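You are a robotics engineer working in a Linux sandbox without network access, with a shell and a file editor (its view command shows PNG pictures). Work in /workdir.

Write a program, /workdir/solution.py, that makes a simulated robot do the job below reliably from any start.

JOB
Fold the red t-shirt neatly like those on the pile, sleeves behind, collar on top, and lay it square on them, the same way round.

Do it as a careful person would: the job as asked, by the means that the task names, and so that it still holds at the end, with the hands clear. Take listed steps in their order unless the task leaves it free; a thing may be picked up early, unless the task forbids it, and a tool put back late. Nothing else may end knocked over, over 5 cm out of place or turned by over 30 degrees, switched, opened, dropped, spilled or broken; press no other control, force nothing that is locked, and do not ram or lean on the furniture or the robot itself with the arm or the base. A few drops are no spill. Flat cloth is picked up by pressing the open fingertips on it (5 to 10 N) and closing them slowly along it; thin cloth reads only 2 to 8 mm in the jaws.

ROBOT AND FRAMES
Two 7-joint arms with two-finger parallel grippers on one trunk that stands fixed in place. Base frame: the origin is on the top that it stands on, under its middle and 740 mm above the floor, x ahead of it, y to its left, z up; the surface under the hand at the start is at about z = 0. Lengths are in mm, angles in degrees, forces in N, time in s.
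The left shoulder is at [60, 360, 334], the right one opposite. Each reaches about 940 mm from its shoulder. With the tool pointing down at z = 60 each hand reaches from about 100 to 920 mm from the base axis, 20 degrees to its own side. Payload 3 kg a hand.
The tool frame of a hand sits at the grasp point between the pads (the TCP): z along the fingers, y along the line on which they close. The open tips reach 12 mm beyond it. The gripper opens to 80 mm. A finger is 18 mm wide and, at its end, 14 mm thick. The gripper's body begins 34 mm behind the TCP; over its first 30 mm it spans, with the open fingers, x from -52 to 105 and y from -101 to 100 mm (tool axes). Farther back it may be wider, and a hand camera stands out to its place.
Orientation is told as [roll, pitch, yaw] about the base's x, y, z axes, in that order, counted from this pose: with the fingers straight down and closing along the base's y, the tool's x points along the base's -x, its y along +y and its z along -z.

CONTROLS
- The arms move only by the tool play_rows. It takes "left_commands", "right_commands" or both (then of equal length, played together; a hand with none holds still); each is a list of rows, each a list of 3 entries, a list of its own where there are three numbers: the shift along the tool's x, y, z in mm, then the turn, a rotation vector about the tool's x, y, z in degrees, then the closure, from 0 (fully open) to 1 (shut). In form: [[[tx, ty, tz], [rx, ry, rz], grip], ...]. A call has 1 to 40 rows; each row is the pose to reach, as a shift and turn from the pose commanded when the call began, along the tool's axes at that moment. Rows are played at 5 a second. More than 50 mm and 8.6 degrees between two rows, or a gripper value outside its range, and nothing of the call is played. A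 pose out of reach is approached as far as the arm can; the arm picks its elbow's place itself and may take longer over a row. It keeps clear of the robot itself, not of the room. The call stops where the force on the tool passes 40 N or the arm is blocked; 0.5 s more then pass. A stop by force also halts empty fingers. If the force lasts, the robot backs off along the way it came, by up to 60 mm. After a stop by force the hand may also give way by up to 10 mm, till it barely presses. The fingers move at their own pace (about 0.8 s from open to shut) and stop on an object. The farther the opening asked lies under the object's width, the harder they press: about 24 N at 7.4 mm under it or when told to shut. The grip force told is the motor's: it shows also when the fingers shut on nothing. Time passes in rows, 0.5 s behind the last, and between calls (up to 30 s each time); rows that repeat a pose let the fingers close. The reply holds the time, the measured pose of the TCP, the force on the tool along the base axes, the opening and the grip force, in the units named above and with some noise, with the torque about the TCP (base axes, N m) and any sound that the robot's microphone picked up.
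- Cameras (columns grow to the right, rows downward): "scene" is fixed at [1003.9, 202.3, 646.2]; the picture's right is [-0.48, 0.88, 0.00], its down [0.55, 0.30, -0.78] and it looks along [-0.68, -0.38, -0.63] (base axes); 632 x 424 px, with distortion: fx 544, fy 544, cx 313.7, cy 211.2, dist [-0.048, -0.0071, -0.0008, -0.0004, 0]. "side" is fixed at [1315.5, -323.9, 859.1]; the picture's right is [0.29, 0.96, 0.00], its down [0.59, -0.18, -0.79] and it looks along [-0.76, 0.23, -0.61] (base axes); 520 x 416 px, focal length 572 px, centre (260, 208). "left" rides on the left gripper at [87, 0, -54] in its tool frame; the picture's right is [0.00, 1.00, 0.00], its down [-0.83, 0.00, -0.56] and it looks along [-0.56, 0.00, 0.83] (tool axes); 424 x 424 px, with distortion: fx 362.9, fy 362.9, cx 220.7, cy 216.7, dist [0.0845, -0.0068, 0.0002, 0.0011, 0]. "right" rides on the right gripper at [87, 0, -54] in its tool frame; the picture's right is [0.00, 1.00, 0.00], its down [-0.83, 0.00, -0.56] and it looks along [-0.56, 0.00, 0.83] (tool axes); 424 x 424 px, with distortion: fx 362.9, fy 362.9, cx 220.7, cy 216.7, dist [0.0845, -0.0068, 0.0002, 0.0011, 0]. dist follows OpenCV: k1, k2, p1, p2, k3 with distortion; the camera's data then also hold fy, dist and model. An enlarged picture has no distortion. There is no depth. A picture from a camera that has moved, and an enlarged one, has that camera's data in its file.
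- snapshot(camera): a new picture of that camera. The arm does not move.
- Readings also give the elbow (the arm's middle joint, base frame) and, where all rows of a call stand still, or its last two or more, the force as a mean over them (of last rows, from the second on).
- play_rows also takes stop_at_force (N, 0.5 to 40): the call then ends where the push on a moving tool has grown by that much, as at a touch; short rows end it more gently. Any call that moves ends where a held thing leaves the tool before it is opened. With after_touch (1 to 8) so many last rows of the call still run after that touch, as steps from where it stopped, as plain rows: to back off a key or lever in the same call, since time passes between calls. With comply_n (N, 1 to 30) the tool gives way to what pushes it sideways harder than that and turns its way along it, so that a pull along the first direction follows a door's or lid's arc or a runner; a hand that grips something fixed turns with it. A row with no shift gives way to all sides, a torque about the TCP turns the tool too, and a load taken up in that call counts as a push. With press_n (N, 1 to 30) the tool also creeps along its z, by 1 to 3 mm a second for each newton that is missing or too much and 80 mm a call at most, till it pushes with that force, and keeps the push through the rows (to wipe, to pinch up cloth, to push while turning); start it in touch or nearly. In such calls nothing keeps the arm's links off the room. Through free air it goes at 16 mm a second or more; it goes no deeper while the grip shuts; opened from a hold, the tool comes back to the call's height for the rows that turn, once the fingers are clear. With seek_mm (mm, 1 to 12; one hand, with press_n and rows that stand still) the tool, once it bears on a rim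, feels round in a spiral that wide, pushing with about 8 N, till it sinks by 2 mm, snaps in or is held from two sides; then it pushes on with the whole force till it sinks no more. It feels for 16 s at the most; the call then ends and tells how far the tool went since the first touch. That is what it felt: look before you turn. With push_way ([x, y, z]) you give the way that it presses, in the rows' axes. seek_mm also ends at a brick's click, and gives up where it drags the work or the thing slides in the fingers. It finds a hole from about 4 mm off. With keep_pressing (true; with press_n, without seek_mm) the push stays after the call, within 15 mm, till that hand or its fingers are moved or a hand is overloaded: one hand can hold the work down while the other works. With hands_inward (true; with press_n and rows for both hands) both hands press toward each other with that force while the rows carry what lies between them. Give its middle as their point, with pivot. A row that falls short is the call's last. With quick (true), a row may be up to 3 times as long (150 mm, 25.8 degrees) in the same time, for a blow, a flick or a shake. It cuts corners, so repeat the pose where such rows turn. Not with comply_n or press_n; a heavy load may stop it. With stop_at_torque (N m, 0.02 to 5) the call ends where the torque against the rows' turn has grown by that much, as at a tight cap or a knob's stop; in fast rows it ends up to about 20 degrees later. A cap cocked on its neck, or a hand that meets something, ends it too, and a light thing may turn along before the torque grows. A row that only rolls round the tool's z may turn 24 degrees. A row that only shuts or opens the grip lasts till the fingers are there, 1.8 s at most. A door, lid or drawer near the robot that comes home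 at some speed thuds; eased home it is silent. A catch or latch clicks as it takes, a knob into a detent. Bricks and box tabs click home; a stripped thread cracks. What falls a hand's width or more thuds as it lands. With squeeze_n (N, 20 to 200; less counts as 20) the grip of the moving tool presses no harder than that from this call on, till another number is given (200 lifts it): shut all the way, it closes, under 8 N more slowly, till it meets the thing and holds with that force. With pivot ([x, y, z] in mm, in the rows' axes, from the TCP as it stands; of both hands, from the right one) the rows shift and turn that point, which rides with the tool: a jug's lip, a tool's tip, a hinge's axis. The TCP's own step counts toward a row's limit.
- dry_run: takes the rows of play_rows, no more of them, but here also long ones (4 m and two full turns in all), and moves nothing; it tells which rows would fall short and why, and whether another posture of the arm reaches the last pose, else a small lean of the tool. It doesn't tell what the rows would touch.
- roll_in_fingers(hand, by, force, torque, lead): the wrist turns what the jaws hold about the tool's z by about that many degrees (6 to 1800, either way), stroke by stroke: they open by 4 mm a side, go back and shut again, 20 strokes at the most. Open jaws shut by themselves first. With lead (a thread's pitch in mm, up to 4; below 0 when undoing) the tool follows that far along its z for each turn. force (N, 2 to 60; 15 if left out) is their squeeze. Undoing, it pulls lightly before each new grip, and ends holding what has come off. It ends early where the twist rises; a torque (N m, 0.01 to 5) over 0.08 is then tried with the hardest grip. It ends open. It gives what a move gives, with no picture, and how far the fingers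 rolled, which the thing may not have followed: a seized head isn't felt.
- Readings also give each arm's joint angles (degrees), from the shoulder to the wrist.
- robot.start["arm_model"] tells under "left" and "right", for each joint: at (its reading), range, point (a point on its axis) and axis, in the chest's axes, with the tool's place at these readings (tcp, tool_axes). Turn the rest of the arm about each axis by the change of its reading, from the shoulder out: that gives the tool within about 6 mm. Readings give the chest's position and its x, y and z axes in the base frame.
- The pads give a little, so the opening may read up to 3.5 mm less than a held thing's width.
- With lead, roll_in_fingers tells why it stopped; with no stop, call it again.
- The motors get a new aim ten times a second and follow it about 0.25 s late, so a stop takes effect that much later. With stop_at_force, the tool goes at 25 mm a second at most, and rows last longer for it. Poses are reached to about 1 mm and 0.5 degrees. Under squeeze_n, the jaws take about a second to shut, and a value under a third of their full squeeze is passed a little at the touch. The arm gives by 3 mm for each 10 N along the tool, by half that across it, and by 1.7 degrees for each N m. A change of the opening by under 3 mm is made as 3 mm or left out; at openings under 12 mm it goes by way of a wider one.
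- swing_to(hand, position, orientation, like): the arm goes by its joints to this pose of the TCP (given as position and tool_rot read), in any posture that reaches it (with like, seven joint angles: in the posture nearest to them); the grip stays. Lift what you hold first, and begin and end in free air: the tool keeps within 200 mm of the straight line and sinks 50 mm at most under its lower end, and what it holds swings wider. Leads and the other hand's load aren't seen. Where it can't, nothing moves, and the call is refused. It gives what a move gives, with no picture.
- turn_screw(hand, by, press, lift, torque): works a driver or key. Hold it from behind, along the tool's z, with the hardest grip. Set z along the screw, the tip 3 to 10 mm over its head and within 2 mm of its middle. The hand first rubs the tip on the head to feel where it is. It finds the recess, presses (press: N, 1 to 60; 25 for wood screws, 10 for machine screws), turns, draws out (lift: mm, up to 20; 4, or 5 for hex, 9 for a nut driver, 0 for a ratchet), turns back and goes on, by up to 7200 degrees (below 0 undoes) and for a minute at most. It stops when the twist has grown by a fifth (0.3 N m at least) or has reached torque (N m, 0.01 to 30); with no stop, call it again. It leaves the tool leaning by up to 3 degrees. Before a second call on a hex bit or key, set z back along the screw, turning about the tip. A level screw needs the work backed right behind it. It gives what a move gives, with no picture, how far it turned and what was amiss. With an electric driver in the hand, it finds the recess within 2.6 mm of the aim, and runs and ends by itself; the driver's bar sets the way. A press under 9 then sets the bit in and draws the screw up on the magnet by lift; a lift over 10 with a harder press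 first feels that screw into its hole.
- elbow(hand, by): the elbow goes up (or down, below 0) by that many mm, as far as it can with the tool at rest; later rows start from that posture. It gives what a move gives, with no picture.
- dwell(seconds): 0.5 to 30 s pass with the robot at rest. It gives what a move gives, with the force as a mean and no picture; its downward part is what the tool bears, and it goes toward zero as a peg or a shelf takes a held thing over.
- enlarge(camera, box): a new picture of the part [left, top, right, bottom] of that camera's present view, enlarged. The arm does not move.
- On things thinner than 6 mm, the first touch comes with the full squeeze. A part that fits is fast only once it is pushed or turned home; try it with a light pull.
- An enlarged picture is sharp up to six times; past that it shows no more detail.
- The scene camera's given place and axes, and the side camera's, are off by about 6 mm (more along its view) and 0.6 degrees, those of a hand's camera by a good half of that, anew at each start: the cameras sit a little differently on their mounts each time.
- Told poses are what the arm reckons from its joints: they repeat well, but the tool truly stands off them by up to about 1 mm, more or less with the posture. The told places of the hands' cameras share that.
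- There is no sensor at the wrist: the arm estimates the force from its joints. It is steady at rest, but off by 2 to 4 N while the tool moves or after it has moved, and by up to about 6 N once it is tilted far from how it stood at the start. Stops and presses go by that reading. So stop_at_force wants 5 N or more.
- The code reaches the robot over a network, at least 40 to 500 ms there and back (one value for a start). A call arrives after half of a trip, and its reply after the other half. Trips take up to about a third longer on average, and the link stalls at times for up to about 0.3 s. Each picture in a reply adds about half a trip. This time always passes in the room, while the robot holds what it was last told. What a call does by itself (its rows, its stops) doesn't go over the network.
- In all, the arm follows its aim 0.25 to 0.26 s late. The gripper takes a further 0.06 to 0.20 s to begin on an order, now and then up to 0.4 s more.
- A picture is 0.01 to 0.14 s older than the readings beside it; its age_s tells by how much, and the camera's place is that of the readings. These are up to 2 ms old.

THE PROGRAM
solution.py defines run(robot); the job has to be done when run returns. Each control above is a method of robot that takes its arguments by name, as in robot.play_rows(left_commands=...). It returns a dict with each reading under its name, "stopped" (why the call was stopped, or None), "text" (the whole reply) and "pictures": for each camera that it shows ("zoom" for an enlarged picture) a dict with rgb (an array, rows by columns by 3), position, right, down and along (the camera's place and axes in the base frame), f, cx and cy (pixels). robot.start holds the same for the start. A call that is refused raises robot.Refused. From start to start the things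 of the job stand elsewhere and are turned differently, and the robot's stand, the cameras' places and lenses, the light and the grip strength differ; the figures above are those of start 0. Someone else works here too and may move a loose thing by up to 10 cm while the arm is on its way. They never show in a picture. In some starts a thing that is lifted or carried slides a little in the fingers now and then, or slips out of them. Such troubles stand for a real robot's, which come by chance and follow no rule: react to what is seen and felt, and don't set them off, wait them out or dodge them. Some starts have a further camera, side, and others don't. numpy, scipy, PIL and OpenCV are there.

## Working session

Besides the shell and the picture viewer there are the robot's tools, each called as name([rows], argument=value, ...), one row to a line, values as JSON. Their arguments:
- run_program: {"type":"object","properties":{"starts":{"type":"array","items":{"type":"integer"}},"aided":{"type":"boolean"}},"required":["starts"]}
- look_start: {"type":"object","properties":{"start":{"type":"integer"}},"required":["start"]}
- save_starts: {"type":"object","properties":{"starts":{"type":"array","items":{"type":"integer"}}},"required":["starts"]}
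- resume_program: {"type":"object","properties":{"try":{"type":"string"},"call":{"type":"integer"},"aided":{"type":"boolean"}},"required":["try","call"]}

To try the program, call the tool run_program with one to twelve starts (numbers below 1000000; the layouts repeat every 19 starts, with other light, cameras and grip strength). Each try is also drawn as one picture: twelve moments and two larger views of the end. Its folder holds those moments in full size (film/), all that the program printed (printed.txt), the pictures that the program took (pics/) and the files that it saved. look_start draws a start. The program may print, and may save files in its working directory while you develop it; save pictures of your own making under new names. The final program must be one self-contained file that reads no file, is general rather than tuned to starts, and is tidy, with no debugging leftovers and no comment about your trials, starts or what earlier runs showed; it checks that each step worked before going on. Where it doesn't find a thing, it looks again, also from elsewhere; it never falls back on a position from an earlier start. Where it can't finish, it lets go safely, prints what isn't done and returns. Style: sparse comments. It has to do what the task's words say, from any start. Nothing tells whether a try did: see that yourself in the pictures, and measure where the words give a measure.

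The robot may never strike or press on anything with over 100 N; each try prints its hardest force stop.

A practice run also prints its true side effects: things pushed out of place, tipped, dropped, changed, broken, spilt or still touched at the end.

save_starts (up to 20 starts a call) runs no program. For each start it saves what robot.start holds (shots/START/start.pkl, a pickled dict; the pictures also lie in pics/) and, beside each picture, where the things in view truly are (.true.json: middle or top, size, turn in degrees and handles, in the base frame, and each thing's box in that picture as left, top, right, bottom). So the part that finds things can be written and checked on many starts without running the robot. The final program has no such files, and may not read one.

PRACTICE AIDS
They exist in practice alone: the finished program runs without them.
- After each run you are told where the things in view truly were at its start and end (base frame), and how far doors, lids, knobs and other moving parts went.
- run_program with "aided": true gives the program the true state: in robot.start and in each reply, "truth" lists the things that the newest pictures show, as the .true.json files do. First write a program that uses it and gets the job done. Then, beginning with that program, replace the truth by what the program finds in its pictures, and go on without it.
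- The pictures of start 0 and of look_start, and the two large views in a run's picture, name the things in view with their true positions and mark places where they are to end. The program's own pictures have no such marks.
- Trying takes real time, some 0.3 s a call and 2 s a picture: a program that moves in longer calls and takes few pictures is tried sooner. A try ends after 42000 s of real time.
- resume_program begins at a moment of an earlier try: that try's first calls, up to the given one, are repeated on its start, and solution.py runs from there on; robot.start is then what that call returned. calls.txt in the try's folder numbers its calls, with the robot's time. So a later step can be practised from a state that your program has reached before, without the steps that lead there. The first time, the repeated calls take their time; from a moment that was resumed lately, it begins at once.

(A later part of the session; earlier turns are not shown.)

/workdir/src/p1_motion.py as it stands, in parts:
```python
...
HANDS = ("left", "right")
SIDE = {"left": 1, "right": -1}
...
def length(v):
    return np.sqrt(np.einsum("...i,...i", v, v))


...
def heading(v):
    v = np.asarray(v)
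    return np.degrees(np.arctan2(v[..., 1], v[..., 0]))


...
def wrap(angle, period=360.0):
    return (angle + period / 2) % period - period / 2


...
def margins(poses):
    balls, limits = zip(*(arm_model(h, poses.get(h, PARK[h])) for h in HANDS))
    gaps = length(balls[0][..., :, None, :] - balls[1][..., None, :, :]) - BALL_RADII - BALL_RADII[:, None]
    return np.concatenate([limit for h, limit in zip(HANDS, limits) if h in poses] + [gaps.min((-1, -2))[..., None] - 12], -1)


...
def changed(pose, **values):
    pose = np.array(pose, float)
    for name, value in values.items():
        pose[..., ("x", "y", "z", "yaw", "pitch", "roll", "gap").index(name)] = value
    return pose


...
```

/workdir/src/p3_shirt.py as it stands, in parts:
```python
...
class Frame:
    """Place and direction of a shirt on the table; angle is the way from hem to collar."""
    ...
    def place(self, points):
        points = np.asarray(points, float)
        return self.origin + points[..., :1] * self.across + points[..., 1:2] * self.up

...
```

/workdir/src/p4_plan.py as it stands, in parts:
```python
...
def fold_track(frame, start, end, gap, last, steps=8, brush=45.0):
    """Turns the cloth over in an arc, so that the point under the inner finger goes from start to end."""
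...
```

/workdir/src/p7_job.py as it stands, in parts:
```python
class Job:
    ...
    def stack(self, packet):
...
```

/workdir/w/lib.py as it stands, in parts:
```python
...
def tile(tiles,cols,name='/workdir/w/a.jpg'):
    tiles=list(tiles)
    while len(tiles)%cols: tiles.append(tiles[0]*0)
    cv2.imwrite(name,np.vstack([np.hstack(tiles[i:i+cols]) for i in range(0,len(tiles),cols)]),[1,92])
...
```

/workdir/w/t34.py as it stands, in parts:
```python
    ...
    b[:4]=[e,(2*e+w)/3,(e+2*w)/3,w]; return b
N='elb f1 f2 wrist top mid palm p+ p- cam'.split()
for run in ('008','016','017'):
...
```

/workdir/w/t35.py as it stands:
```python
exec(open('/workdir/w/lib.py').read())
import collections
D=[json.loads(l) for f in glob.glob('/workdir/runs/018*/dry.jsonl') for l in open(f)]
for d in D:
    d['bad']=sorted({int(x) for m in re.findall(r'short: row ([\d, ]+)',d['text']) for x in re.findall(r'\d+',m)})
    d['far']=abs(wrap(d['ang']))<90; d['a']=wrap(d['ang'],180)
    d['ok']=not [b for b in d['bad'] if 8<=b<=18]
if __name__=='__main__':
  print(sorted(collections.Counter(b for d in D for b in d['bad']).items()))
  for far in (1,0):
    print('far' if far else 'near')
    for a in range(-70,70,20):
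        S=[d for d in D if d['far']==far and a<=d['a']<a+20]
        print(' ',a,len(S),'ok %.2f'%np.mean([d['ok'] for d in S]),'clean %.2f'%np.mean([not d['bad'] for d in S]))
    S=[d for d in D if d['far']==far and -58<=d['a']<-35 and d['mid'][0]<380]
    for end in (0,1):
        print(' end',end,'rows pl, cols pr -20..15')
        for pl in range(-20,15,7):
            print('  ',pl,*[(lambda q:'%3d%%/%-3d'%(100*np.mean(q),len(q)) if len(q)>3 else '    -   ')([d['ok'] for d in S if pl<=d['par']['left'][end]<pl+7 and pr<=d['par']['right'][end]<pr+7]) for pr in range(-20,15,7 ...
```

```bash
cd /workdir; cat > w/t36.py <<'E'
main=__name__=='__main__'; __name__='x'; exec(open('/workdir/w/t35.py').read())
L,Rr,Yy,Why,Row,Id=[],[],[],[],[],[]
for n,d in enumerate(D):
    first=d['bad'][0] if d['bad'] else 99
    why=sorted((h[0]+':'+re.sub(r' at its.*|the arm would meet the ','',t)) for h,r,t in re.findall(r'(left|right) hand would fall short: [^(]*\(row (\d+): ([^;]*);',d['text']) if int(r)==first)
    for r in range(6,min(first,20)+1):
        L.append(d['rows']['left'][r-1]); Rr.append(d['rows']['right'][r-1]); Yy.append(r==first); Why.append(why[0] if r==first and why else ''); Row.append(r); Id.append(n)
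P={'left':np.array(L),'right':np.array(Rr)}; Yy=np.array(Yy); Why=np.array(Why); Row=np.array(Row); Id=np.array(Id)
N='elb f1 f2 wrist top mid palm p+ p- cam'.split(); LN='near aside reach twist touch bend post own other'.split()
if main:
    print(collections.Counter(Why[Yy]).most_common(14))
    M=margins(P); m=M.min(1); names=['l'+n for n in LN]+['r'+n for n in LN]+['gap']
    for lo in range(-40,60,10):
        k=(m>=lo)&(m<lo+10); print(lo,k.sum(),'%.3f'%Yy[k].mean(),collections.Counter(Why[k&Yy]).most_common(4))
    for w,c in collections.Counter(Why[Yy]).most_common(8):
        k=Yy&(Why==w); print(w,'rows',np.percentile(Row[k],[10,50,90]),*[f'{names[i]}{np.percentile(M[k,i],[10,50,90]).round().astype(int).tolist()}' for i in np.argsort(np.median(M[k],0))[:4]])
E
python3 w/t36.py | sed "s/np.str_//g"
```

```text
[(('l:other arm'), 984), (("r:robot's body"), 698), (('r:joint 4'), 577), (('l:joint 1'), 249), (("l:robot's body"), 174), (('r:other arm'), 163), (('l:joint 4'), 108), (('l:joint 1, 2'), 61), (('r:joint 2, 4'), 37), (('l:the arm is stretched'), 31), (("r:the arm can't take that pose from this posture"), 29), (('l:joint 1, 4'), 14), (('r:joint 1'), 9), (('r:joint 6, 7'), 9)]
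-40 2131 0.196 [(("r:robot's body"), 168), (('l:other arm'), 80), (("l:robot's body"), 46), (('r:joint 4'), 34)]
-30 3014 0.171 [(("r:robot's body"), 195), (('l:other arm'), 120), (('r:joint 4'), 66), (("l:robot's body"), 34)]
-20 4225 0.095 [(('l:other arm'), 138), (("r:robot's body"), 130), (('r:other arm'), 28), (("l:robot's body"), 28)]
-10 5031 0.055 [(('l:other arm'), 159), (('l:joint 1'), 38), (("r:robot's body"), 37), (("l:robot's body"), 13)]
0 5997 0.044 [(('l:other arm'), 152), (('l:joint 1'), 41), (("r:robot's body"), 30), (("l:robot's body"), 10)]
10 6403 0.031 [(('l:other arm'), 135), (("r:robot's body"), 24), (('l:joint 1'), 22), (('l:joint 1, 2'), 7)]
20 6385 0.015 [(('l:other arm'), 44), (('l:joint 1'), 29), (("r:robot's body"), 11), (('r:other arm'), 5)]
30 5902 0.013 [(('l:joint 1'), 25), (('l:other arm'), 20), (('l:joint 1, 2'), 15), (("r:robot's body"), 7)]
40 5297 0.009 [(('l:joint 1'), 15), (('l:other arm'), 13), (('l:joint 1, 2'), 10), (('r:other arm'), 3)]
50 2656 0.004 [(('l:joint 1, 2'), 5), (('l:other arm'), 2), (("r:robot's body"), 2), (('l:joint 1'), 2)]
l:other arm rows [ 8. 10. 18.] gap[-7, 32, 51] rbend[-15, 36, 91] rnear[-26, 53, 207] lbend[17, 78, 115]
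r:robot's body rows [ 9.  15.5 19. ] rpost[-30, -4, 236] rnear[-39, 1, 73] rbend[-23, 12, 57] lnear[-20, 24, 210]
r:joint 4 rows [ 7. 12. 18.] rnear[-72, -59, -21] rown[-32, -19, 19] raside[8, 21, 59] rbend[-6, 33, 59]
l:joint 1 rows [15. 16. 17.] rnear[-39, 16, 97] gap[7, 38, 57] rbend[17, 49, 79] rown[1, 56, 137]
l:robot's body rows [ 8. 17. 20.] lnear[-46, -24, 9] lown[-6, 16, 49] rpost[-12, 24, 99] gap[-9, 30, 56]
r:other arm rows [ 8. 14. 18.] rnear[-58, -12, 114] rown[-18, 28, 154] rbend[-21, 28, 76] gap[11, 43, 58]
l:joint 4 rows [ 9. 20. 20.] lnear[-64, -39, -21] lown[-24, 1, 19] rpost[-21, 15, 86] rbend[-8, 34, 72]
l:joint 1, 2 rows [17. 18. 19.] rbend[-9, 47, 72] gap[12, 48, 61] lreach[52, 98, 143] lbend[82, 99, 114]
```

```bash
cd /workdir; cat > w/t37.py <<'E'
top=__name__=='__main__'; __name__='x'; exec(open('/workdir/w/t36.py').read())
import os
FAR=np.array([d['far'] for d in D])[Id]
def feats(P,row,far):
    l,r=P['left'],P['right']; mid=(l+r)[...,:3]/2; d=(l-r)[...,:2]; a=wrap(heading(d)-90)
    M=np.minimum(margins(P),90)/40
    return np.concatenate([np.stack(np.broadcast_arrays((mid[...,0]-380)/140,mid[...,1]/140,mid[...,2]/60-1,a/35,(length(d)-155)/8,wrap(l[...,3]+90-a)/10,wrap(r[...,3]-90-a)/10,l[...,4]/8,r[...,4]/8,l[...,5]/8,r[...,5]/8,(row-14)/4,far*1.,(row==8)*1.),-1),M[...,[0,3,5,6,7,9,12,14,15,16,18]]-1],-1).astype(np.float32)
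def net(W,x):
    h1=np.tanh(x@W[0]+W[1]); h2=np.tanh(h1@W[2]+W[3]); return h1,h2,(h2@W[4]+W[5])[...,0]
def train(x,y,seed):
    g=np.random.default_rng(seed); W=[(g.normal(size=s)/np.sqrt(s[0]) if len(s)==2 else np.zeros(s)).astype(np.float32) for s in ((x.shape[1],48),(48,),(48,24),(24,),(24,1),(1,))]
    m=[0*w for w in W]; v=[0*w for w in W]; T=9000
    for t in range(T):
        i=g.integers(len(x),size=384); h1,h2,o=net(W,x[i]); e=((1/(1+np.exp(-o))-y[i])/len(i))[:,None].astype(np.float32)
        e2=e@W[4].T*(1-h2**2); e1=e2@W[2].T*(1-h1**2)
        for k,G in enumerate((x[i].T@e1,e1.sum(0),h1.T@e2,e2.sum(0),h2.T@e,e.sum(0))):
            G=G+1.2e-4*W[k]*(k%2==0); m[k]=.9*m[k]+.1*G; v[k]=.999*v[k]+.001*G*G; W[k]-=4e-3*(1-t/T)*m[k]/(np.sqrt(v[k]/(1-.999**(t+1)))+1e-8)
    return W
if not os.path.exists('/workdir/w/nets.pkl'):
    k=Row>=8; x=feats({h:p[k] for h,p in P.items()},Row[k],FAR[k]); y=Yy[k]; NETS=[]
    for s in range(5):
        te=Id[k]%5==s; W=train(x[~te],y[~te],s); o=net(W,x)[2]; ll=np.logaddexp(0,o)-y*o; print(ll[~te].mean(),ll[te].mean(),y.mean()); NETS.append(W)
    pickle.dump(NETS,open('/workdir/w/nets.pkl','wb'))
NETS=pickle.load(open('/workdir/w/nets.pkl','rb'))
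def hazard(P,far):
    x=feats(P,np.arange(8,21),far); return np.mean([np.logaddexp(0,net(W,x)[2]) for W in NETS],0)
def rows13(p):
    return np.concatenate([changed(p[...,:1,:],z=z) for z in (100,55,17)]+[p[...,1:,:],changed(p[...,-1:,:],z=110)],-2)
def build(mid,ang,half,par,brush=25):
    F=Frame(Frame(mid,ang).place([0,-218]),ang); far=abs(wrap(ang))<90
    tracks=[fold_track(F,(x,385),(x*1.04,22),30,33,brush=brush) for x in (-half,half)]
    share=np.r_[0,(1-np.cos(np.linspace(0,np.pi,9)[1:]))/2,1]; out={}
    for i,(h,t) in enumerate(zip(HANDS,tracks[::1 if far else -1])):
        p0,p1,y0,y1,r1=(par[:,5*i+k,None] for k in range(5))
        out[h]=rows13(np.stack(np.broadcast_arrays(t[:,0],t[:,1],t[:,2],wrap(ang,180)-90*SIDE[h]+y0+share*(y1-y0),p0+share*(p1-p0),share*r1,share*0),-1))
    return out,far
def optimum(mid,ang,half=80):
    g=np.random.default_rng(0); mu=np.tile([-4.,-4,0,0,0],2); sd=np.full(10,7.); lim=np.tile([18,18,12,12,9],2)
    for _ in range(5):
        par=np.clip(mu+sd*g.normal(size=(120,10)),-lim,lim); c=hazard(*build(mid,ang,half,par)).sum(1); e=par[np.argsort(c+1e-4*(par**2).sum(1))[:15]]; mu,sd=e.mean(0),e.std(0)+.5
    return np.exp(-hazard(*build(mid,ang,half,mu[None])).sum()),mu.round().astype(int).tolist()
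if top:
    for mid,angs in (((440,0),(0,15,-15,30,-30,45,-45,65,-65)),((390,0),(0,20,-20)),((430,-60),(0,)),((430,50),(0,)),((335,-75),(-55,-45,-35)),((360,-60),(-55,-45,-35,-25)),((365,-100),(-45,-35,-25)),((330,-45),(-55,-45,-35))):
        for a in angs:
            print(mid,a,*['| %.2f %s'%optimum(np.array(mid,float),a+t) for t in (0,180)])
E
python3 w/t37.py | sed 's/, /,/g'
```

```text
0.107001595 0.13773037 0.07018934800858129
0.1063637 0.13600981 0.07018934800858129
0.10453954 0.1443115 0.07018934800858129
0.10623221 0.13662556 0.07018934800858129
0.10544362 0.14506774 0.07018934800858129
(440,0) 0 | 1.00 [-1,0,-1,1,-3,0,1,0,0,0] | 0.97 [2,-3,2,1,-7,3,-6,2,1,-1]
(440,0) 15 | 0.99 [-2,-5,-1,2,-2,0,5,0,0,3] | 0.97 [-1,-4,1,1,-8,5,-5,1,2,-4]
(440,0) -15 | 1.00 [0,3,0,0,-6,1,-1,0,0,0] | 0.96 [2,-5,0,0,-5,2,-9,1,0,3]
(440,0) 30 | 0.99 [-1,-11,0,4,-2,-1,2,0,0,6] | 0.97 [-5,-5,1,0,-8,8,-7,0,0,-2]
(440,0) -30 | 1.00 [0,2,0,0,-8,0,-1,0,0,1] | 0.94 [2,-9,1,-2,-1,2,-9,1,4,7]
(440,0) 45 | 0.99 [-3,-13,-1,0,-5,-1,-4,1,-1,5] | 0.98 [-12,-6,0,0,-7,7,-9,1,1,0]
(440,0) -45 | 0.99 [0,0,-1,1,-5,0,-2,0,-1,2] | 0.86 [2,-10,1,-7,7,-1,-10,2,11,3]
(440,0) 65 | 0.99 [-7,-13,-1,1,-6,-4,-11,1,-1,-1] | 0.98 [-12,-8,-1,-1,-7,-13,-12,0,-2,-1]
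(440,0) -65 | 0.99 [-1,1,-1,1,-1,-2,-2,1,1,4] | 0.61 [-2,-6,3,-5,6,-10,-2,0,-1,-2]
(390,0) 0 | 0.99 [-1,1,-1,2,-6,-1,4,0,1,3] | 0.97 [3,-2,0,2,-7,3,-2,2,1,-6]
(390,0) 20 | 0.99 [-4,-3,0,6,-2,-2,14,0,-2,7] | 0.97 [-3,-5,2,0,-7,9,-8,0,2,-4]
(390,0) -20 | 0.97 [-2,-15,-2,-2,-9,-2,-7,0,-8,6] | 0.95 [7,-7,0,1,-6,-1,-8,2,0,2]
(430,-60) 0 | 0.99 [-1,-3,-1,2,-1,-1,8,1,-1,4] | 0.97 [0,-4,2,0,-7,7,-6,1,0,0]
(430,50) 0 | 0.99 [-1,7,0,1,-8,0,-2,0,1,-1] | 0.96 [6,-1,0,1,-6,1,-5,0,3,-4]
(335,-75) -55 | 0.98 [-1,2,-1,3,-8,3,3,0,0,6] | 0.69 [-3,-6,-4,-10,-3,-5,-5,5,2,-9]
(335,-75) -45 | 0.98 [-2,4,-1,-1,-9,2,2,-1,-2,6] | 0.93 [3,-7,1,8,-2,1,13,-1,-9,5]
(335,-75) -35 | 0.97 [-1,4,-2,3,-8,4,7,-4,-11,8] | 0.94 [3,-8,-1,5,-3,2,10,-3,-8,2]
(360,-60) -55 | 0.99 [0,1,0,2,-8,1,1,0,-1,4] | 0.91 [-2,-7,0,6,0,1,13,-1,-9,6]
(360,-60) -45 | 0.99 [0,4,-1,0,-9,1,1,-1,-1,3] | 0.94 [1,-7,0,5,-2,0,14,-1,-10,5]
(360,-60) -35 | 0.99 [-1,4,-1,0,-9,0,3,-2,-5,3] | 0.94 [3,-7,2,5,-4,1,9,0,-8,3]
(360,-60) -25 | 0.98 [1,1,-1,3,-8,0,7,0,-6,9] | 0.94 [2,-6,1,2,-6,2,4,0,-5,-2]
(365,-100) -45 | 0.99 [-1,1,0,3,-5,1,3,0,-2,2] | 0.92 [-3,-8,1,6,0,2,12,-2,-10,4]
(365,-100) -35 | 0.99 [-1,-1,-1,4,-5,0,7,1,-4,5] | 0.94 [0,-9,0,6,-3,3,11,1,-10,2]
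(365,-100) -25 | 0.99 [-1,-3,0,2,-2,0,10,1,-2,7] | 0.94 [0,-8,2,3,-5,6,6,0,-6,0]
(330,-45) -55 | 0.95 [0,-5,0,1,-9,3,4,1,-1,8] | 0.88 [-1,-6,-2,7,-1,4,13,4,-9,6]
(330,-45) -45 | 0.94 [-4,-18,-1,-2,-9,1,-6,-1,-4,7] | 0.93 [9,-7,-3,5,-1,-6,12,4,-7,5]
(330,-45) -35 | 0.96 [-1,-18,-2,-4,-9,-1,-6,1,-9,8] | 0.92 [8,-7,0,5,-3,-3,8,-4,-3,2]
```

```bash
cd /workdir && wc -l src/* && cat src/p1_motion.py src/p2_vision.py
```

```text
  125 src/dbg.py
   16 src/exp.py
  265 src/p1_motion.py
  135 src/p2_vision.py
  172 src/p3_shirt.py
  137 src/p4_plan.py
  200 src/p5_skills.py
  149 src/p6_spread.py
  162 src/p7_job.py
 1361 total
"""Spreads the red t-shirt, folds it like those on the pile and lays it on them."""
import contextlib
import functools
import itertools
import re

import cv2
import numpy as np
from scipy import ndimage
from scipy.spatial import cKDTree
from scipy.spatial.transform import Rotation

# A pose is (x, y, z, yaw, pitch, roll, opening) in mm and degrees.
X, Y, Z, YAW, PITCH, ROLL, GAP = range(7)
HANDS = ("left", "right")
SIDE = {"left": 1, "right": -1}
OTHER = {"left": "right", "right": "left"}
SHOULDER = {h: np.array([60.0, 360.0 * SIDE[h], 334.0]) for h in HANDS}
PARK = {h: np.array([430.0, 500.0 * SIDE[h], 260.0, -25.0 * SIDE[h], 0, 0, 80]) for h in HANDS}
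PARK_JOINTS = [-21, -22, 0, 152, 0, 49, -46]
UPPER_ARM, FOREARM, WRIST_OFFSET, TOOL_LENGTH = 326.6, 392.8, 88.0, 207.0
BALL_RADII = np.array([85, 80, 80, 85, 58, 58, 54, 38, 38, 30])
CAMERA = np.array([87.0, 0.0, -54.0])
HOVER = 100.0
EMPTY_GAP = 0.8


class Failed(Exception):
    """The job cannot go on."""


class Untidy(Failed):
    """The shirt has to be spread out and folded anew."""


def length(v):
    return np.sqrt(np.einsum("...i,...i", v, v))


def unit(v):
    return v / (length(v)[..., None] + 1e-9)


def heading(v):
    v = np.asarray(v)
    return np.degrees(np.arctan2(v[..., 1], v[..., 0]))


def way(angle):
    return np.stack([np.cos(np.radians(angle)), np.sin(np.radians(angle))], -1)


def wrap(angle, period=360.0):
    return (angle + period / 2) % period - period / 2


def axes(poses):
    angles = np.moveaxis(np.radians(poses[..., YAW:GAP]), -1, 0)
    (cy, cp, cr), (sy, sp, sr) = np.cos(angles), np.sin(angles)
    x = np.stack([-cy * cp, -sy * cp, sp], -1)
    y = np.stack([cy * sp * sr - sy * cr, sy * sp * sr + cy * cr, cp * sr], -1)
    return np.stack([x, y, np.cross(x, y)], -1)


def easy_yaw(hand, poses):
    """The yaw at which the last joint is in the middle of its range."""
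    return heading(poses[..., :2] - SHOULDER[hand][:2]) - 45 * SIDE[hand]


def arm_model(hand, poses):
    """Centres of balls that cover the arm, and the arm's margins (mm) to its limits and to the robot's stand."""
    shoulder, tcp = SHOULDER[hand], poses[..., :3]
    tx, ty, tz = np.moveaxis(axes(poses), -1, 0)
    top = tcp - TOOL_LENGTH * tz
    elbow = shoulder + [0, 0, 300]
    for _ in range(2):
        back = elbow - top
        wrist = top + WRIST_OFFSET * unit(back - (back * tz).sum(-1, keepdims=True) * tz)
        reach = length(wrist - shoulder)[..., None]
        out = (wrist - shoulder) / reach
        along = np.clip((UPPER_ARM ** 2 - FOREARM ** 2 + reach ** 2) / (2 * reach), -UPPER_ARM, UPPER_ARM)
        elbow = shoulder + along * out + np.sqrt(UPPER_ARM ** 2 - along ** 2) * unit([0, 0, 1] - out[..., 2:] * out)
    palm = tcp - 65 * tz
    balls = np.stack([elbow, (2 * elbow + wrist) / 3, (elbow + 2 * wrist) / 3, wrist, top, tcp - 135 * tz,
                      palm, palm + 68 * ty, palm - 68 * ty, palm + 90 * tx], -2)
    posts = [(length(balls[..., 3:, :2] - at) - BALL_RADII[3:]).min(-1) - radius
             for at, radius in (([0, 0], 40), (shoulder[:2], 95), (SHOULDER[OTHER[hand]][:2], 110))]
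    aside, above = length((wrist - shoulder)[..., :2]), np.maximum((wrist - shoulder)[..., Z], 0)
    twist = abs(poses[..., YAW] - easy_yaw(hand, poses))
    bend = 0.4 * (length(np.cross(elbow - top, tz)) - 150)
    touch = length((tcp - shoulder)[..., :2]) + 3 * tcp[..., Z] - 297
    return balls, np.stack([np.hypot(aside, above) - 220, aside - 140, 705 - reach[..., 0], 3 * (158 - twist), touch, bend, *posts], -1)


def margins(poses):
    balls, limits = zip(*(arm_model(h, poses.get(h, PARK[h])) for h in HANDS))
    gaps = length(balls[0][..., :, None, :] - balls[1][..., None, :, :]) - BALL_RADII - BALL_RADII[:, None]
    return np.concatenate([limit for h, limit in zip(HANDS, limits) if h in poses] + [gaps.min((-1, -2))[..., None] - 12], -1)


def room(poses):
    """Margin (mm) of simultaneous hand poses to the arms' limits and to each other; a hand with no pose is parked."""
    return margins(poses).min(-1)


def sweep(hand, start, end, steps=12):
    """Poses from start to end that swing round the shoulder, never closer to it than the ends."""
    share = np.linspace(0, 1, steps + 1)[1:]
    start, end = np.broadcast_arrays(start, end)
    poses = start[..., None, :] + share[:, None] * (end - start)[..., None, :]
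    a, b = (p[..., None, :2] - SHOULDER[hand][:2] for p in (start, end))
    radius = length(a) + share * (length(b) - length(a))
    poses[..., :2] = SHOULDER[hand][:2] + radius[..., None] * way(heading(a) + share * (heading(b) - heading(a)))
    return poses


def changed(pose, **values):
    pose = np.array(pose, float)
    for name, value in values.items():
        pose[..., ("x", "y", "z", "yaw", "pitch", "roll", "gap").index(name)] = value
    return pose


def leeway(poses):
    """Least and most change of yaw, pitch and roll that a hand holding cloth can afford; more high in the air."""
    air = np.clip((poses[..., Z:YAW] - 130) / 150, 0, 1)
    roll = np.clip(poses[..., Z:YAW] - 21, 0, 12) * [0, 0, 1]
    return [-12, -14, 0] - air * [12, 18, 20] - roll, [12, 22, 0] + air * [12, 10, 20] + roll


def leaned(hand, poses):
    """Tips the tool where that eases a pose too near to the shoulder or too far from it."""
    out = poses[..., :2] - SHOULDER[hand][:2]
    reach = np.hypot(length(out) - WRIST_OFFSET, poses[..., Z] + TOOL_LENGTH - SHOULDER[hand][Z])
    wanted = np.maximum(345 - length(out), 0) * (poses[..., Z] < 300) - np.maximum(reach - 675, 0)
    low, high = (limit[..., 1:] for limit in leeway(poses))
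    effect = way(poses[..., YAW] - heading(out))
    use = effect * high / high[..., :1]
    lean = np.degrees(wanted[..., None] * use / ((use * effect).sum(-1, keepdims=True) + 0.15) / TOOL_LENGTH)
    pitch, roll = np.moveaxis(np.clip(poses[..., PITCH:GAP] + lean, low, high), -1, 0)
    return changed(poses, pitch=pitch, roll=roll)


def eased(poses):
    """Tips and turns the tools, step by step, wherever that gives cramped arms more room."""
    def strain(trial):
        turned = sum(((trial[h] - first[h]) ** 2).sum(-1) for h in trial)
        return (np.maximum(20 - margins(trial), 0) ** 2).sum(-1) + 0.3 * turned

    cramped = room(poses) < 15
    first = {h: p[cramped] for h, p in poses.items()}
    best, least = dict(first), strain(first)
    for step, hand, axis in itertools.product((12, -12, 10, -10, 6, -6, 3, -3) * bool(cramped.any()), poses, np.eye(3)):
        low, high = leeway(first[hand]) + first[hand][:, YAW:GAP] * [1, 0, 0]
        trial = best[hand].copy()
        trial[:, YAW:GAP] = np.clip(trial[:, YAW:GAP] + step * axis, low, high)
        cost = strain({**best, hand: trial})
        best[hand], least = np.where((cost < least)[:, None], trial, best[hand]), np.minimum(cost, least)
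    poses = {h: p.copy() for h, p in poses.items()}
    for h in poses:
        poses[h][cramped] = best[h]
    return poses


class Arms:
    def __init__(self, robot):
        self.robot, self.reading = robot, robot.start
        self.pose = {h: self.measured(h) for h in HANDS}
        self.released, self.last_row = [], 0

    def measured(self, hand):
        r = self.reading
        pose = np.array([*r[hand + "_position"], *r[hand + "_tool_rot"][::-1], r[hand + "_grip_width"]], float)
        return changed(pose, yaw=easy_yaw(hand, pose) + wrap(pose[YAW] - easy_yaw(hand, pose)))

    def holds(self, hand):
        return self.reading[hand + "_grip_width"] > EMPTY_GAP

    def play(self, rows, **options):
        """Plays one pose a row; tells whether all of them were reached."""
        count = len(next(iter(rows.values())))
        for part in np.array_split(np.arange(count), -(-count // 40)):
            commands = {}
            for h in rows:
                poses, frame = np.asarray(rows[h])[part], axes(self.pose[h])
                shifts = (poses[:, :3] - self.pose[h][:3]) @ frame
                turns = Rotation.from_matrix(frame.T @ axes(poses)).as_rotvec(degrees=True)
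                grips = np.clip(1 - poses[:, GAP] / 80, 0, 1)
                commands[h + "_commands"] = [list(row) for row in zip(shifts.tolist(), turns.tolist(), grips.tolist())]
            self.reading = self.robot.play_rows(**commands, **options)
            reached = not self.reading["stopped"]
            for h in rows:
                aim, now = np.array(rows[h][part[-1]], float), self.measured(h)
                off = wrap(now[YAW:GAP] - aim[YAW:GAP])
                if self.reading["stopped"] or abs(off).max() > 1.5:
                    aim[YAW:GAP] += off
                if "press_n" not in options and (length(now[:3] - aim[:3]) > 12 or abs(off).max() > 6):
                    reached = False
                aim[:3] = now[:3]
                self.pose[h] = aim
            if not reached:
                self.last_row = part[0] + max(map(int, re.findall(r"row (\d+)", self.reading["text"])), default=len(part)) - 1
                return False
        return True

    def timed(self, paths, speed):
        """Rows along the paths, easing in and out, at about that speed (mm/s) at most."""
        paths = {h: np.vstack([self.pose[h], p]) for h, p in paths.items()}
        steps = np.array([np.diff(p, axis=0) for p in paths.values()])
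        turning = abs(steps[..., YAW]) + length(steps[..., PITCH:GAP])
        cost = np.maximum(length(steps[..., :3]) / (speed / 5), turning / 8.2).max(0) + 1e-6
        at = np.r_[0, np.cumsum(cost)]
        pace = np.r_[0.5, np.ones(max(0, int(np.ceil(at[-1] - 1.4)))), 0.65, 0.25]
        times = np.cumsum(pace) / pace.sum() * at[-1]
        return {h: np.stack([np.interp(times, at, column) for column in p.T], 1) for h, p in paths.items()}

    def follow(self, paths, speed=235):
        """Goes along the paths; where the arms get in each other's way, goes on in smaller steps."""
        for share in (1, 0.5, 0.25):
            rows = self.timed(paths, speed * share)
            if self.play(rows):
                return True
            if self.reading["stopped"]:
                break
            paths = {h: r[min(self.last_row, len(r) - 1):] for h, r in rows.items()}
            self.lift_elbows()
        return False

    def lift_elbows(self):
        for h in HANDS:
            if length(arm_model(h, self.pose[h])[0][0] - self.reading[h + "_elbow"]) > 70:
                with contextlib.suppress(self.robot.Refused):
                    self.reading = self.robot.elbow(hand=h, by=150)

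    def rise(self):
        low = {h: [changed(p, z=HOVER)] for h, p in self.pose.items() if p[Z] < HOVER - 12}
        if low:
            self.follow(low)
        self.lift_elbows()

    def route(self, goals):
        """Paths to the goals, in the order that keeps the arms farthest apart."""
        routes = [[goals], [PARK, goals]]
        for h in HANDS:
            routes += [[{**goals, h: self.pose[h]}, goals], [{**goals, h: PARK[h]}, goals],
                       [{**self.pose, h: PARK[h]}, {**goals, h: PARK[h]}, goals]]
        options = []
        for route in routes:
            paths = {h: np.vstack([sweep(h, a[h], b[h]) for a, b in zip([self.pose] + route, route)]) for h in HANDS}
            options.append((min(room(paths).min(), 25) - 5 * len(route), paths))
        return max(options, key=lambda option: option[0])[1]

    def travel(self, goals):
        """Takes the empty hands to the goals and parks a hand that has none."""
        goals = {**PARK, **goals}
        self.rise()
        if self.follow(self.route(goals)):
            return True
        self.rise()
        for h in sorted(HANDS, key=lambda h: length(self.pose[h][:2] - PARK[h][:2])):
            with contextlib.suppress(self.robot.Refused):
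                self.reading = self.robot.swing_to(hand=h, position=PARK[h][:3].tolist(), orientation=[0, 0, PARK[h][YAW]],
                                                   like=PARK_JOINTS)
                self.pose[h] = self.measured(h)
        return self.follow(self.route(goals))


# Pictures are redrawn as seen from straight above, on a grid over the table.
CELL = 2.0
ORIGIN = np.array([-200.0, -900.0])
GRID = np.dstack(np.mgrid[0:600, 0:900]) * CELL + ORIGIN
LEAST_AREA = 8000.0


def project(picture, points):
    rays = np.asarray(points, float) - picture["position"]
    depth = rays @ picture["along"]
    depth = np.where(depth > 1, depth, np.nan)
    x, y = rays @ picture["right"] / depth, rays @ picture["down"] / depth
    k1, k2, p1, p2, k3 = picture.get("dist", np.zeros(5))
    r = np.where(x * x + y * y < 1.5, x * x + y * y, np.nan)
    x, y = x * k + 2 * p1 * x * y + p2 * (r + 2 * x * x), y * k + p1 * (r + 2 * y * y) + 2 * p2 * x * y
    return np.stack([picture["f"] * x + picture["cx"], picture.get("fy", picture["f"]) * y + picture["cy"]], -1)


def sample(layer, points, outside=0.0):
    cells = np.moveaxis((np.asarray(points, float)[..., None, :2] - ORIGIN) / CELL, -1, 0)
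    return ndimage.map_coordinates(np.asarray(layer, np.float32), cells, order=1, cval=outside)[..., 0]


def morph(mask, operation, size):
    cells = int(size / CELL) | 1
    disc = cv2.getStructuringElement(cv2.MORPH_ELLIPSE, (cells, cells))
    return cv2.morphologyEx(mask.astype(np.uint8), operation, disc) > 0


def largest(mask):
    labels, count = ndimage.label(mask)
    return labels == 1 + np.argmax(np.bincount(labels.ravel())[1:]) if count else mask


def depth_in(mask):
    """Distance (mm) to the mask's border, negative outside."""
    inside, outside = (cv2.distanceTransform(m.astype(np.uint8), cv2.DIST_L2, 5) for m in (mask, ~mask))
    return np.where(mask, inside - 0.5, 0.5 - outside) * CELL


def area(mask):
    return mask.sum() * CELL ** 2


def resampled(polygon, spacing):
    closed = np.vstack([polygon, polygon[:1]])
    at = np.r_[0, np.cumsum(length(np.diff(closed, axis=0)))]
    count = int(at[-1] / spacing)
    marks = (np.arange(count) + 0.5) * at[-1] / count
    points = np.stack([np.interp(marks, at, column) for column in closed.T], 1)
    tangents = unit(np.roll(points, -1, 0) - np.roll(points, 1, 0))
    sense = np.sign(cv2.contourArea(points.astype(np.float32), True))
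    return points, sense * tangents[:, ::-1] * [1, -1]


def outline(mask, spacing=4.0):
    """Points along the mask's border and their outward normals."""
    contours, _ = cv2.findContours(mask.astype(np.uint8), cv2.RETR_EXTERNAL, cv2.CHAIN_APPROX_NONE)
    border = max(contours, key=len)[:, 0, ::-1] * CELL + ORIGIN
    points, normals = resampled(ndimage.gaussian_filter1d(border, 1.5, axis=0, mode="wrap"), spacing)
    return points + normals * CELL / 2, normals


def middle_of(mask):
    return (GRID[mask].min(0) + GRID[mask].max(0)) / 2


def tips(mask):
    """Corners of the outline, and the share of cloth round each (small for a sharp one)."""
    border = outline(mask)[0]
    disc = cv2.getStructuringElement(cv2.MORPH_ELLIPSE, (51, 51)).astype(np.float32)
    fullness = sample(cv2.filter2D(mask.astype(np.float32), -1, disc / disc.sum()), border)
    corner = (fullness == ndimage.minimum_filter1d(fullness, 21, mode="wrap")) & (fullness < max(0.40, fullness.min() + 0.03))
    return border[corner], fullness[corner]


def inward(mask, tip):
    cells = GRID[mask]
    return unit(cells[length(cells - tip) < 45].mean(0) - tip)


def well_inside(mask, points, depth=14.0):
    """The nearest points that lie that deep in the mask."""
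    cells = GRID[depth_in(mask) >= depth]
    return cells[cKDTree(cells).query(points)[1]] if len(cells) else points


class View:
    """A hand camera's picture mapped onto a level plane, and the things told apart in it by colour."""

    def __init__(self, picture, level=4.0):
        self.picture = picture
        rgb = np.ascontiguousarray(picture["rgb"])
        pixels = project(picture, np.dstack([GRID, np.full(GRID.shape[:2], level)]))
        u, v = np.moveaxis(np.nan_to_num(pixels, nan=-9).astype(np.float32) - 0.5, -1, 0)
        self.rgb = cv2.remap(rgb, u, v, cv2.INTER_LINEAR)
        u, v = u / (rgb.shape[1] - 1), v / (rgb.shape[0] - 1)
        fingers = (v > 0.71) & (abs(u - 0.5) > 0.27)
        self.seen = (u > 0) & (u < 1) & (v > 0) & (v < 1) & ~fingers
        r, g, b = np.moveaxis(np.log(cv2.GaussianBlur(self.rgb.astype(np.float32), (0, 0), 0.6) + 6), -1, 0)
        warm, yellow = r - g, g - b
        red = self.seen & (warm - yellow > 0.27) & (warm > 0.4)
        self.wood = self.seen & ~red & (warm + yellow > 0.43) & (yellow - warm < 0.4)
        cloth = red & morph(largest(morph(red, cv2.MORPH_OPEN, 10)), cv2.MORPH_DILATE, 10)
        self.motif = morph(morph(cloth, cv2.MORPH_CLOSE, 110) & self.seen & ~red & ~self.wood, cv2.MORPH_OPEN, 6)
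        self.shirt = ndimage.binary_fill_holes(morph(cloth | self.motif, cv2.MORPH_CLOSE, 6))
        cool = self.seen & (warm < -0.04) & ~self.shirt
        self.pile = ndimage.binary_fill_holes(largest(morph(cool, cv2.MORPH_OPEN, 22)))
        self.pile_rim = largest(morph(cool & (warm + yellow < -0.15), cv2.MORPH_OPEN, 6) | morph(self.shirt, cv2.MORPH_DILATE, 14)) & cool

    def shows_all(self, mask):
        return area(mask) > LEAST_AREA and self.seen[morph(mask, cv2.MORPH_DILATE, 10)].all()

    def chest(self, inset=4.0):
        return self.motif & (depth_in(self.shirt) > inset)

    def face_up(self):
        return area(self.chest(30)) > 500


def aiming_error(first, second):
    """Shift (px) of a camera's true centre, from two views straight down that differ by a turn about the vertical."""
    window = np.clip(depth_in(first.seen & second.seen) / 60 - 0.5, 0, 1)
    colours = [np.log(view.rgb.astype(np.float32) + 6) for view in (first, second)]
    details = [(cv2.GaussianBlur(c, (0, 0), 1) - cv2.GaussianBlur(c, (0, 0), 4)) * window[..., None] for c in colours]
    a, b = ((d - 0.8 * d.mean(-1, keepdims=True)).astype(np.float32) for d in details)
    match = cv2.resize(cv2.matchTemplate(b, a[20:-20, 20:-20], cv2.TM_CCORR_NORMED), None, fx=9, fy=9, interpolation=cv2.INTER_CUBIC)
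    if match.max() < 0.4:
        return np.zeros(2)
    shift = (np.array(np.unravel_index(match.argmax(), match.shape)) - len(match) // 2) * CELL / 9
    turn = np.transpose([np.subtract(second.picture[axis], first.picture[axis])[:2] for axis in ("right", "down")])
    return np.linalg.solve(turn, shift) * first.picture["f"] / first.picture["position"][Z]
```

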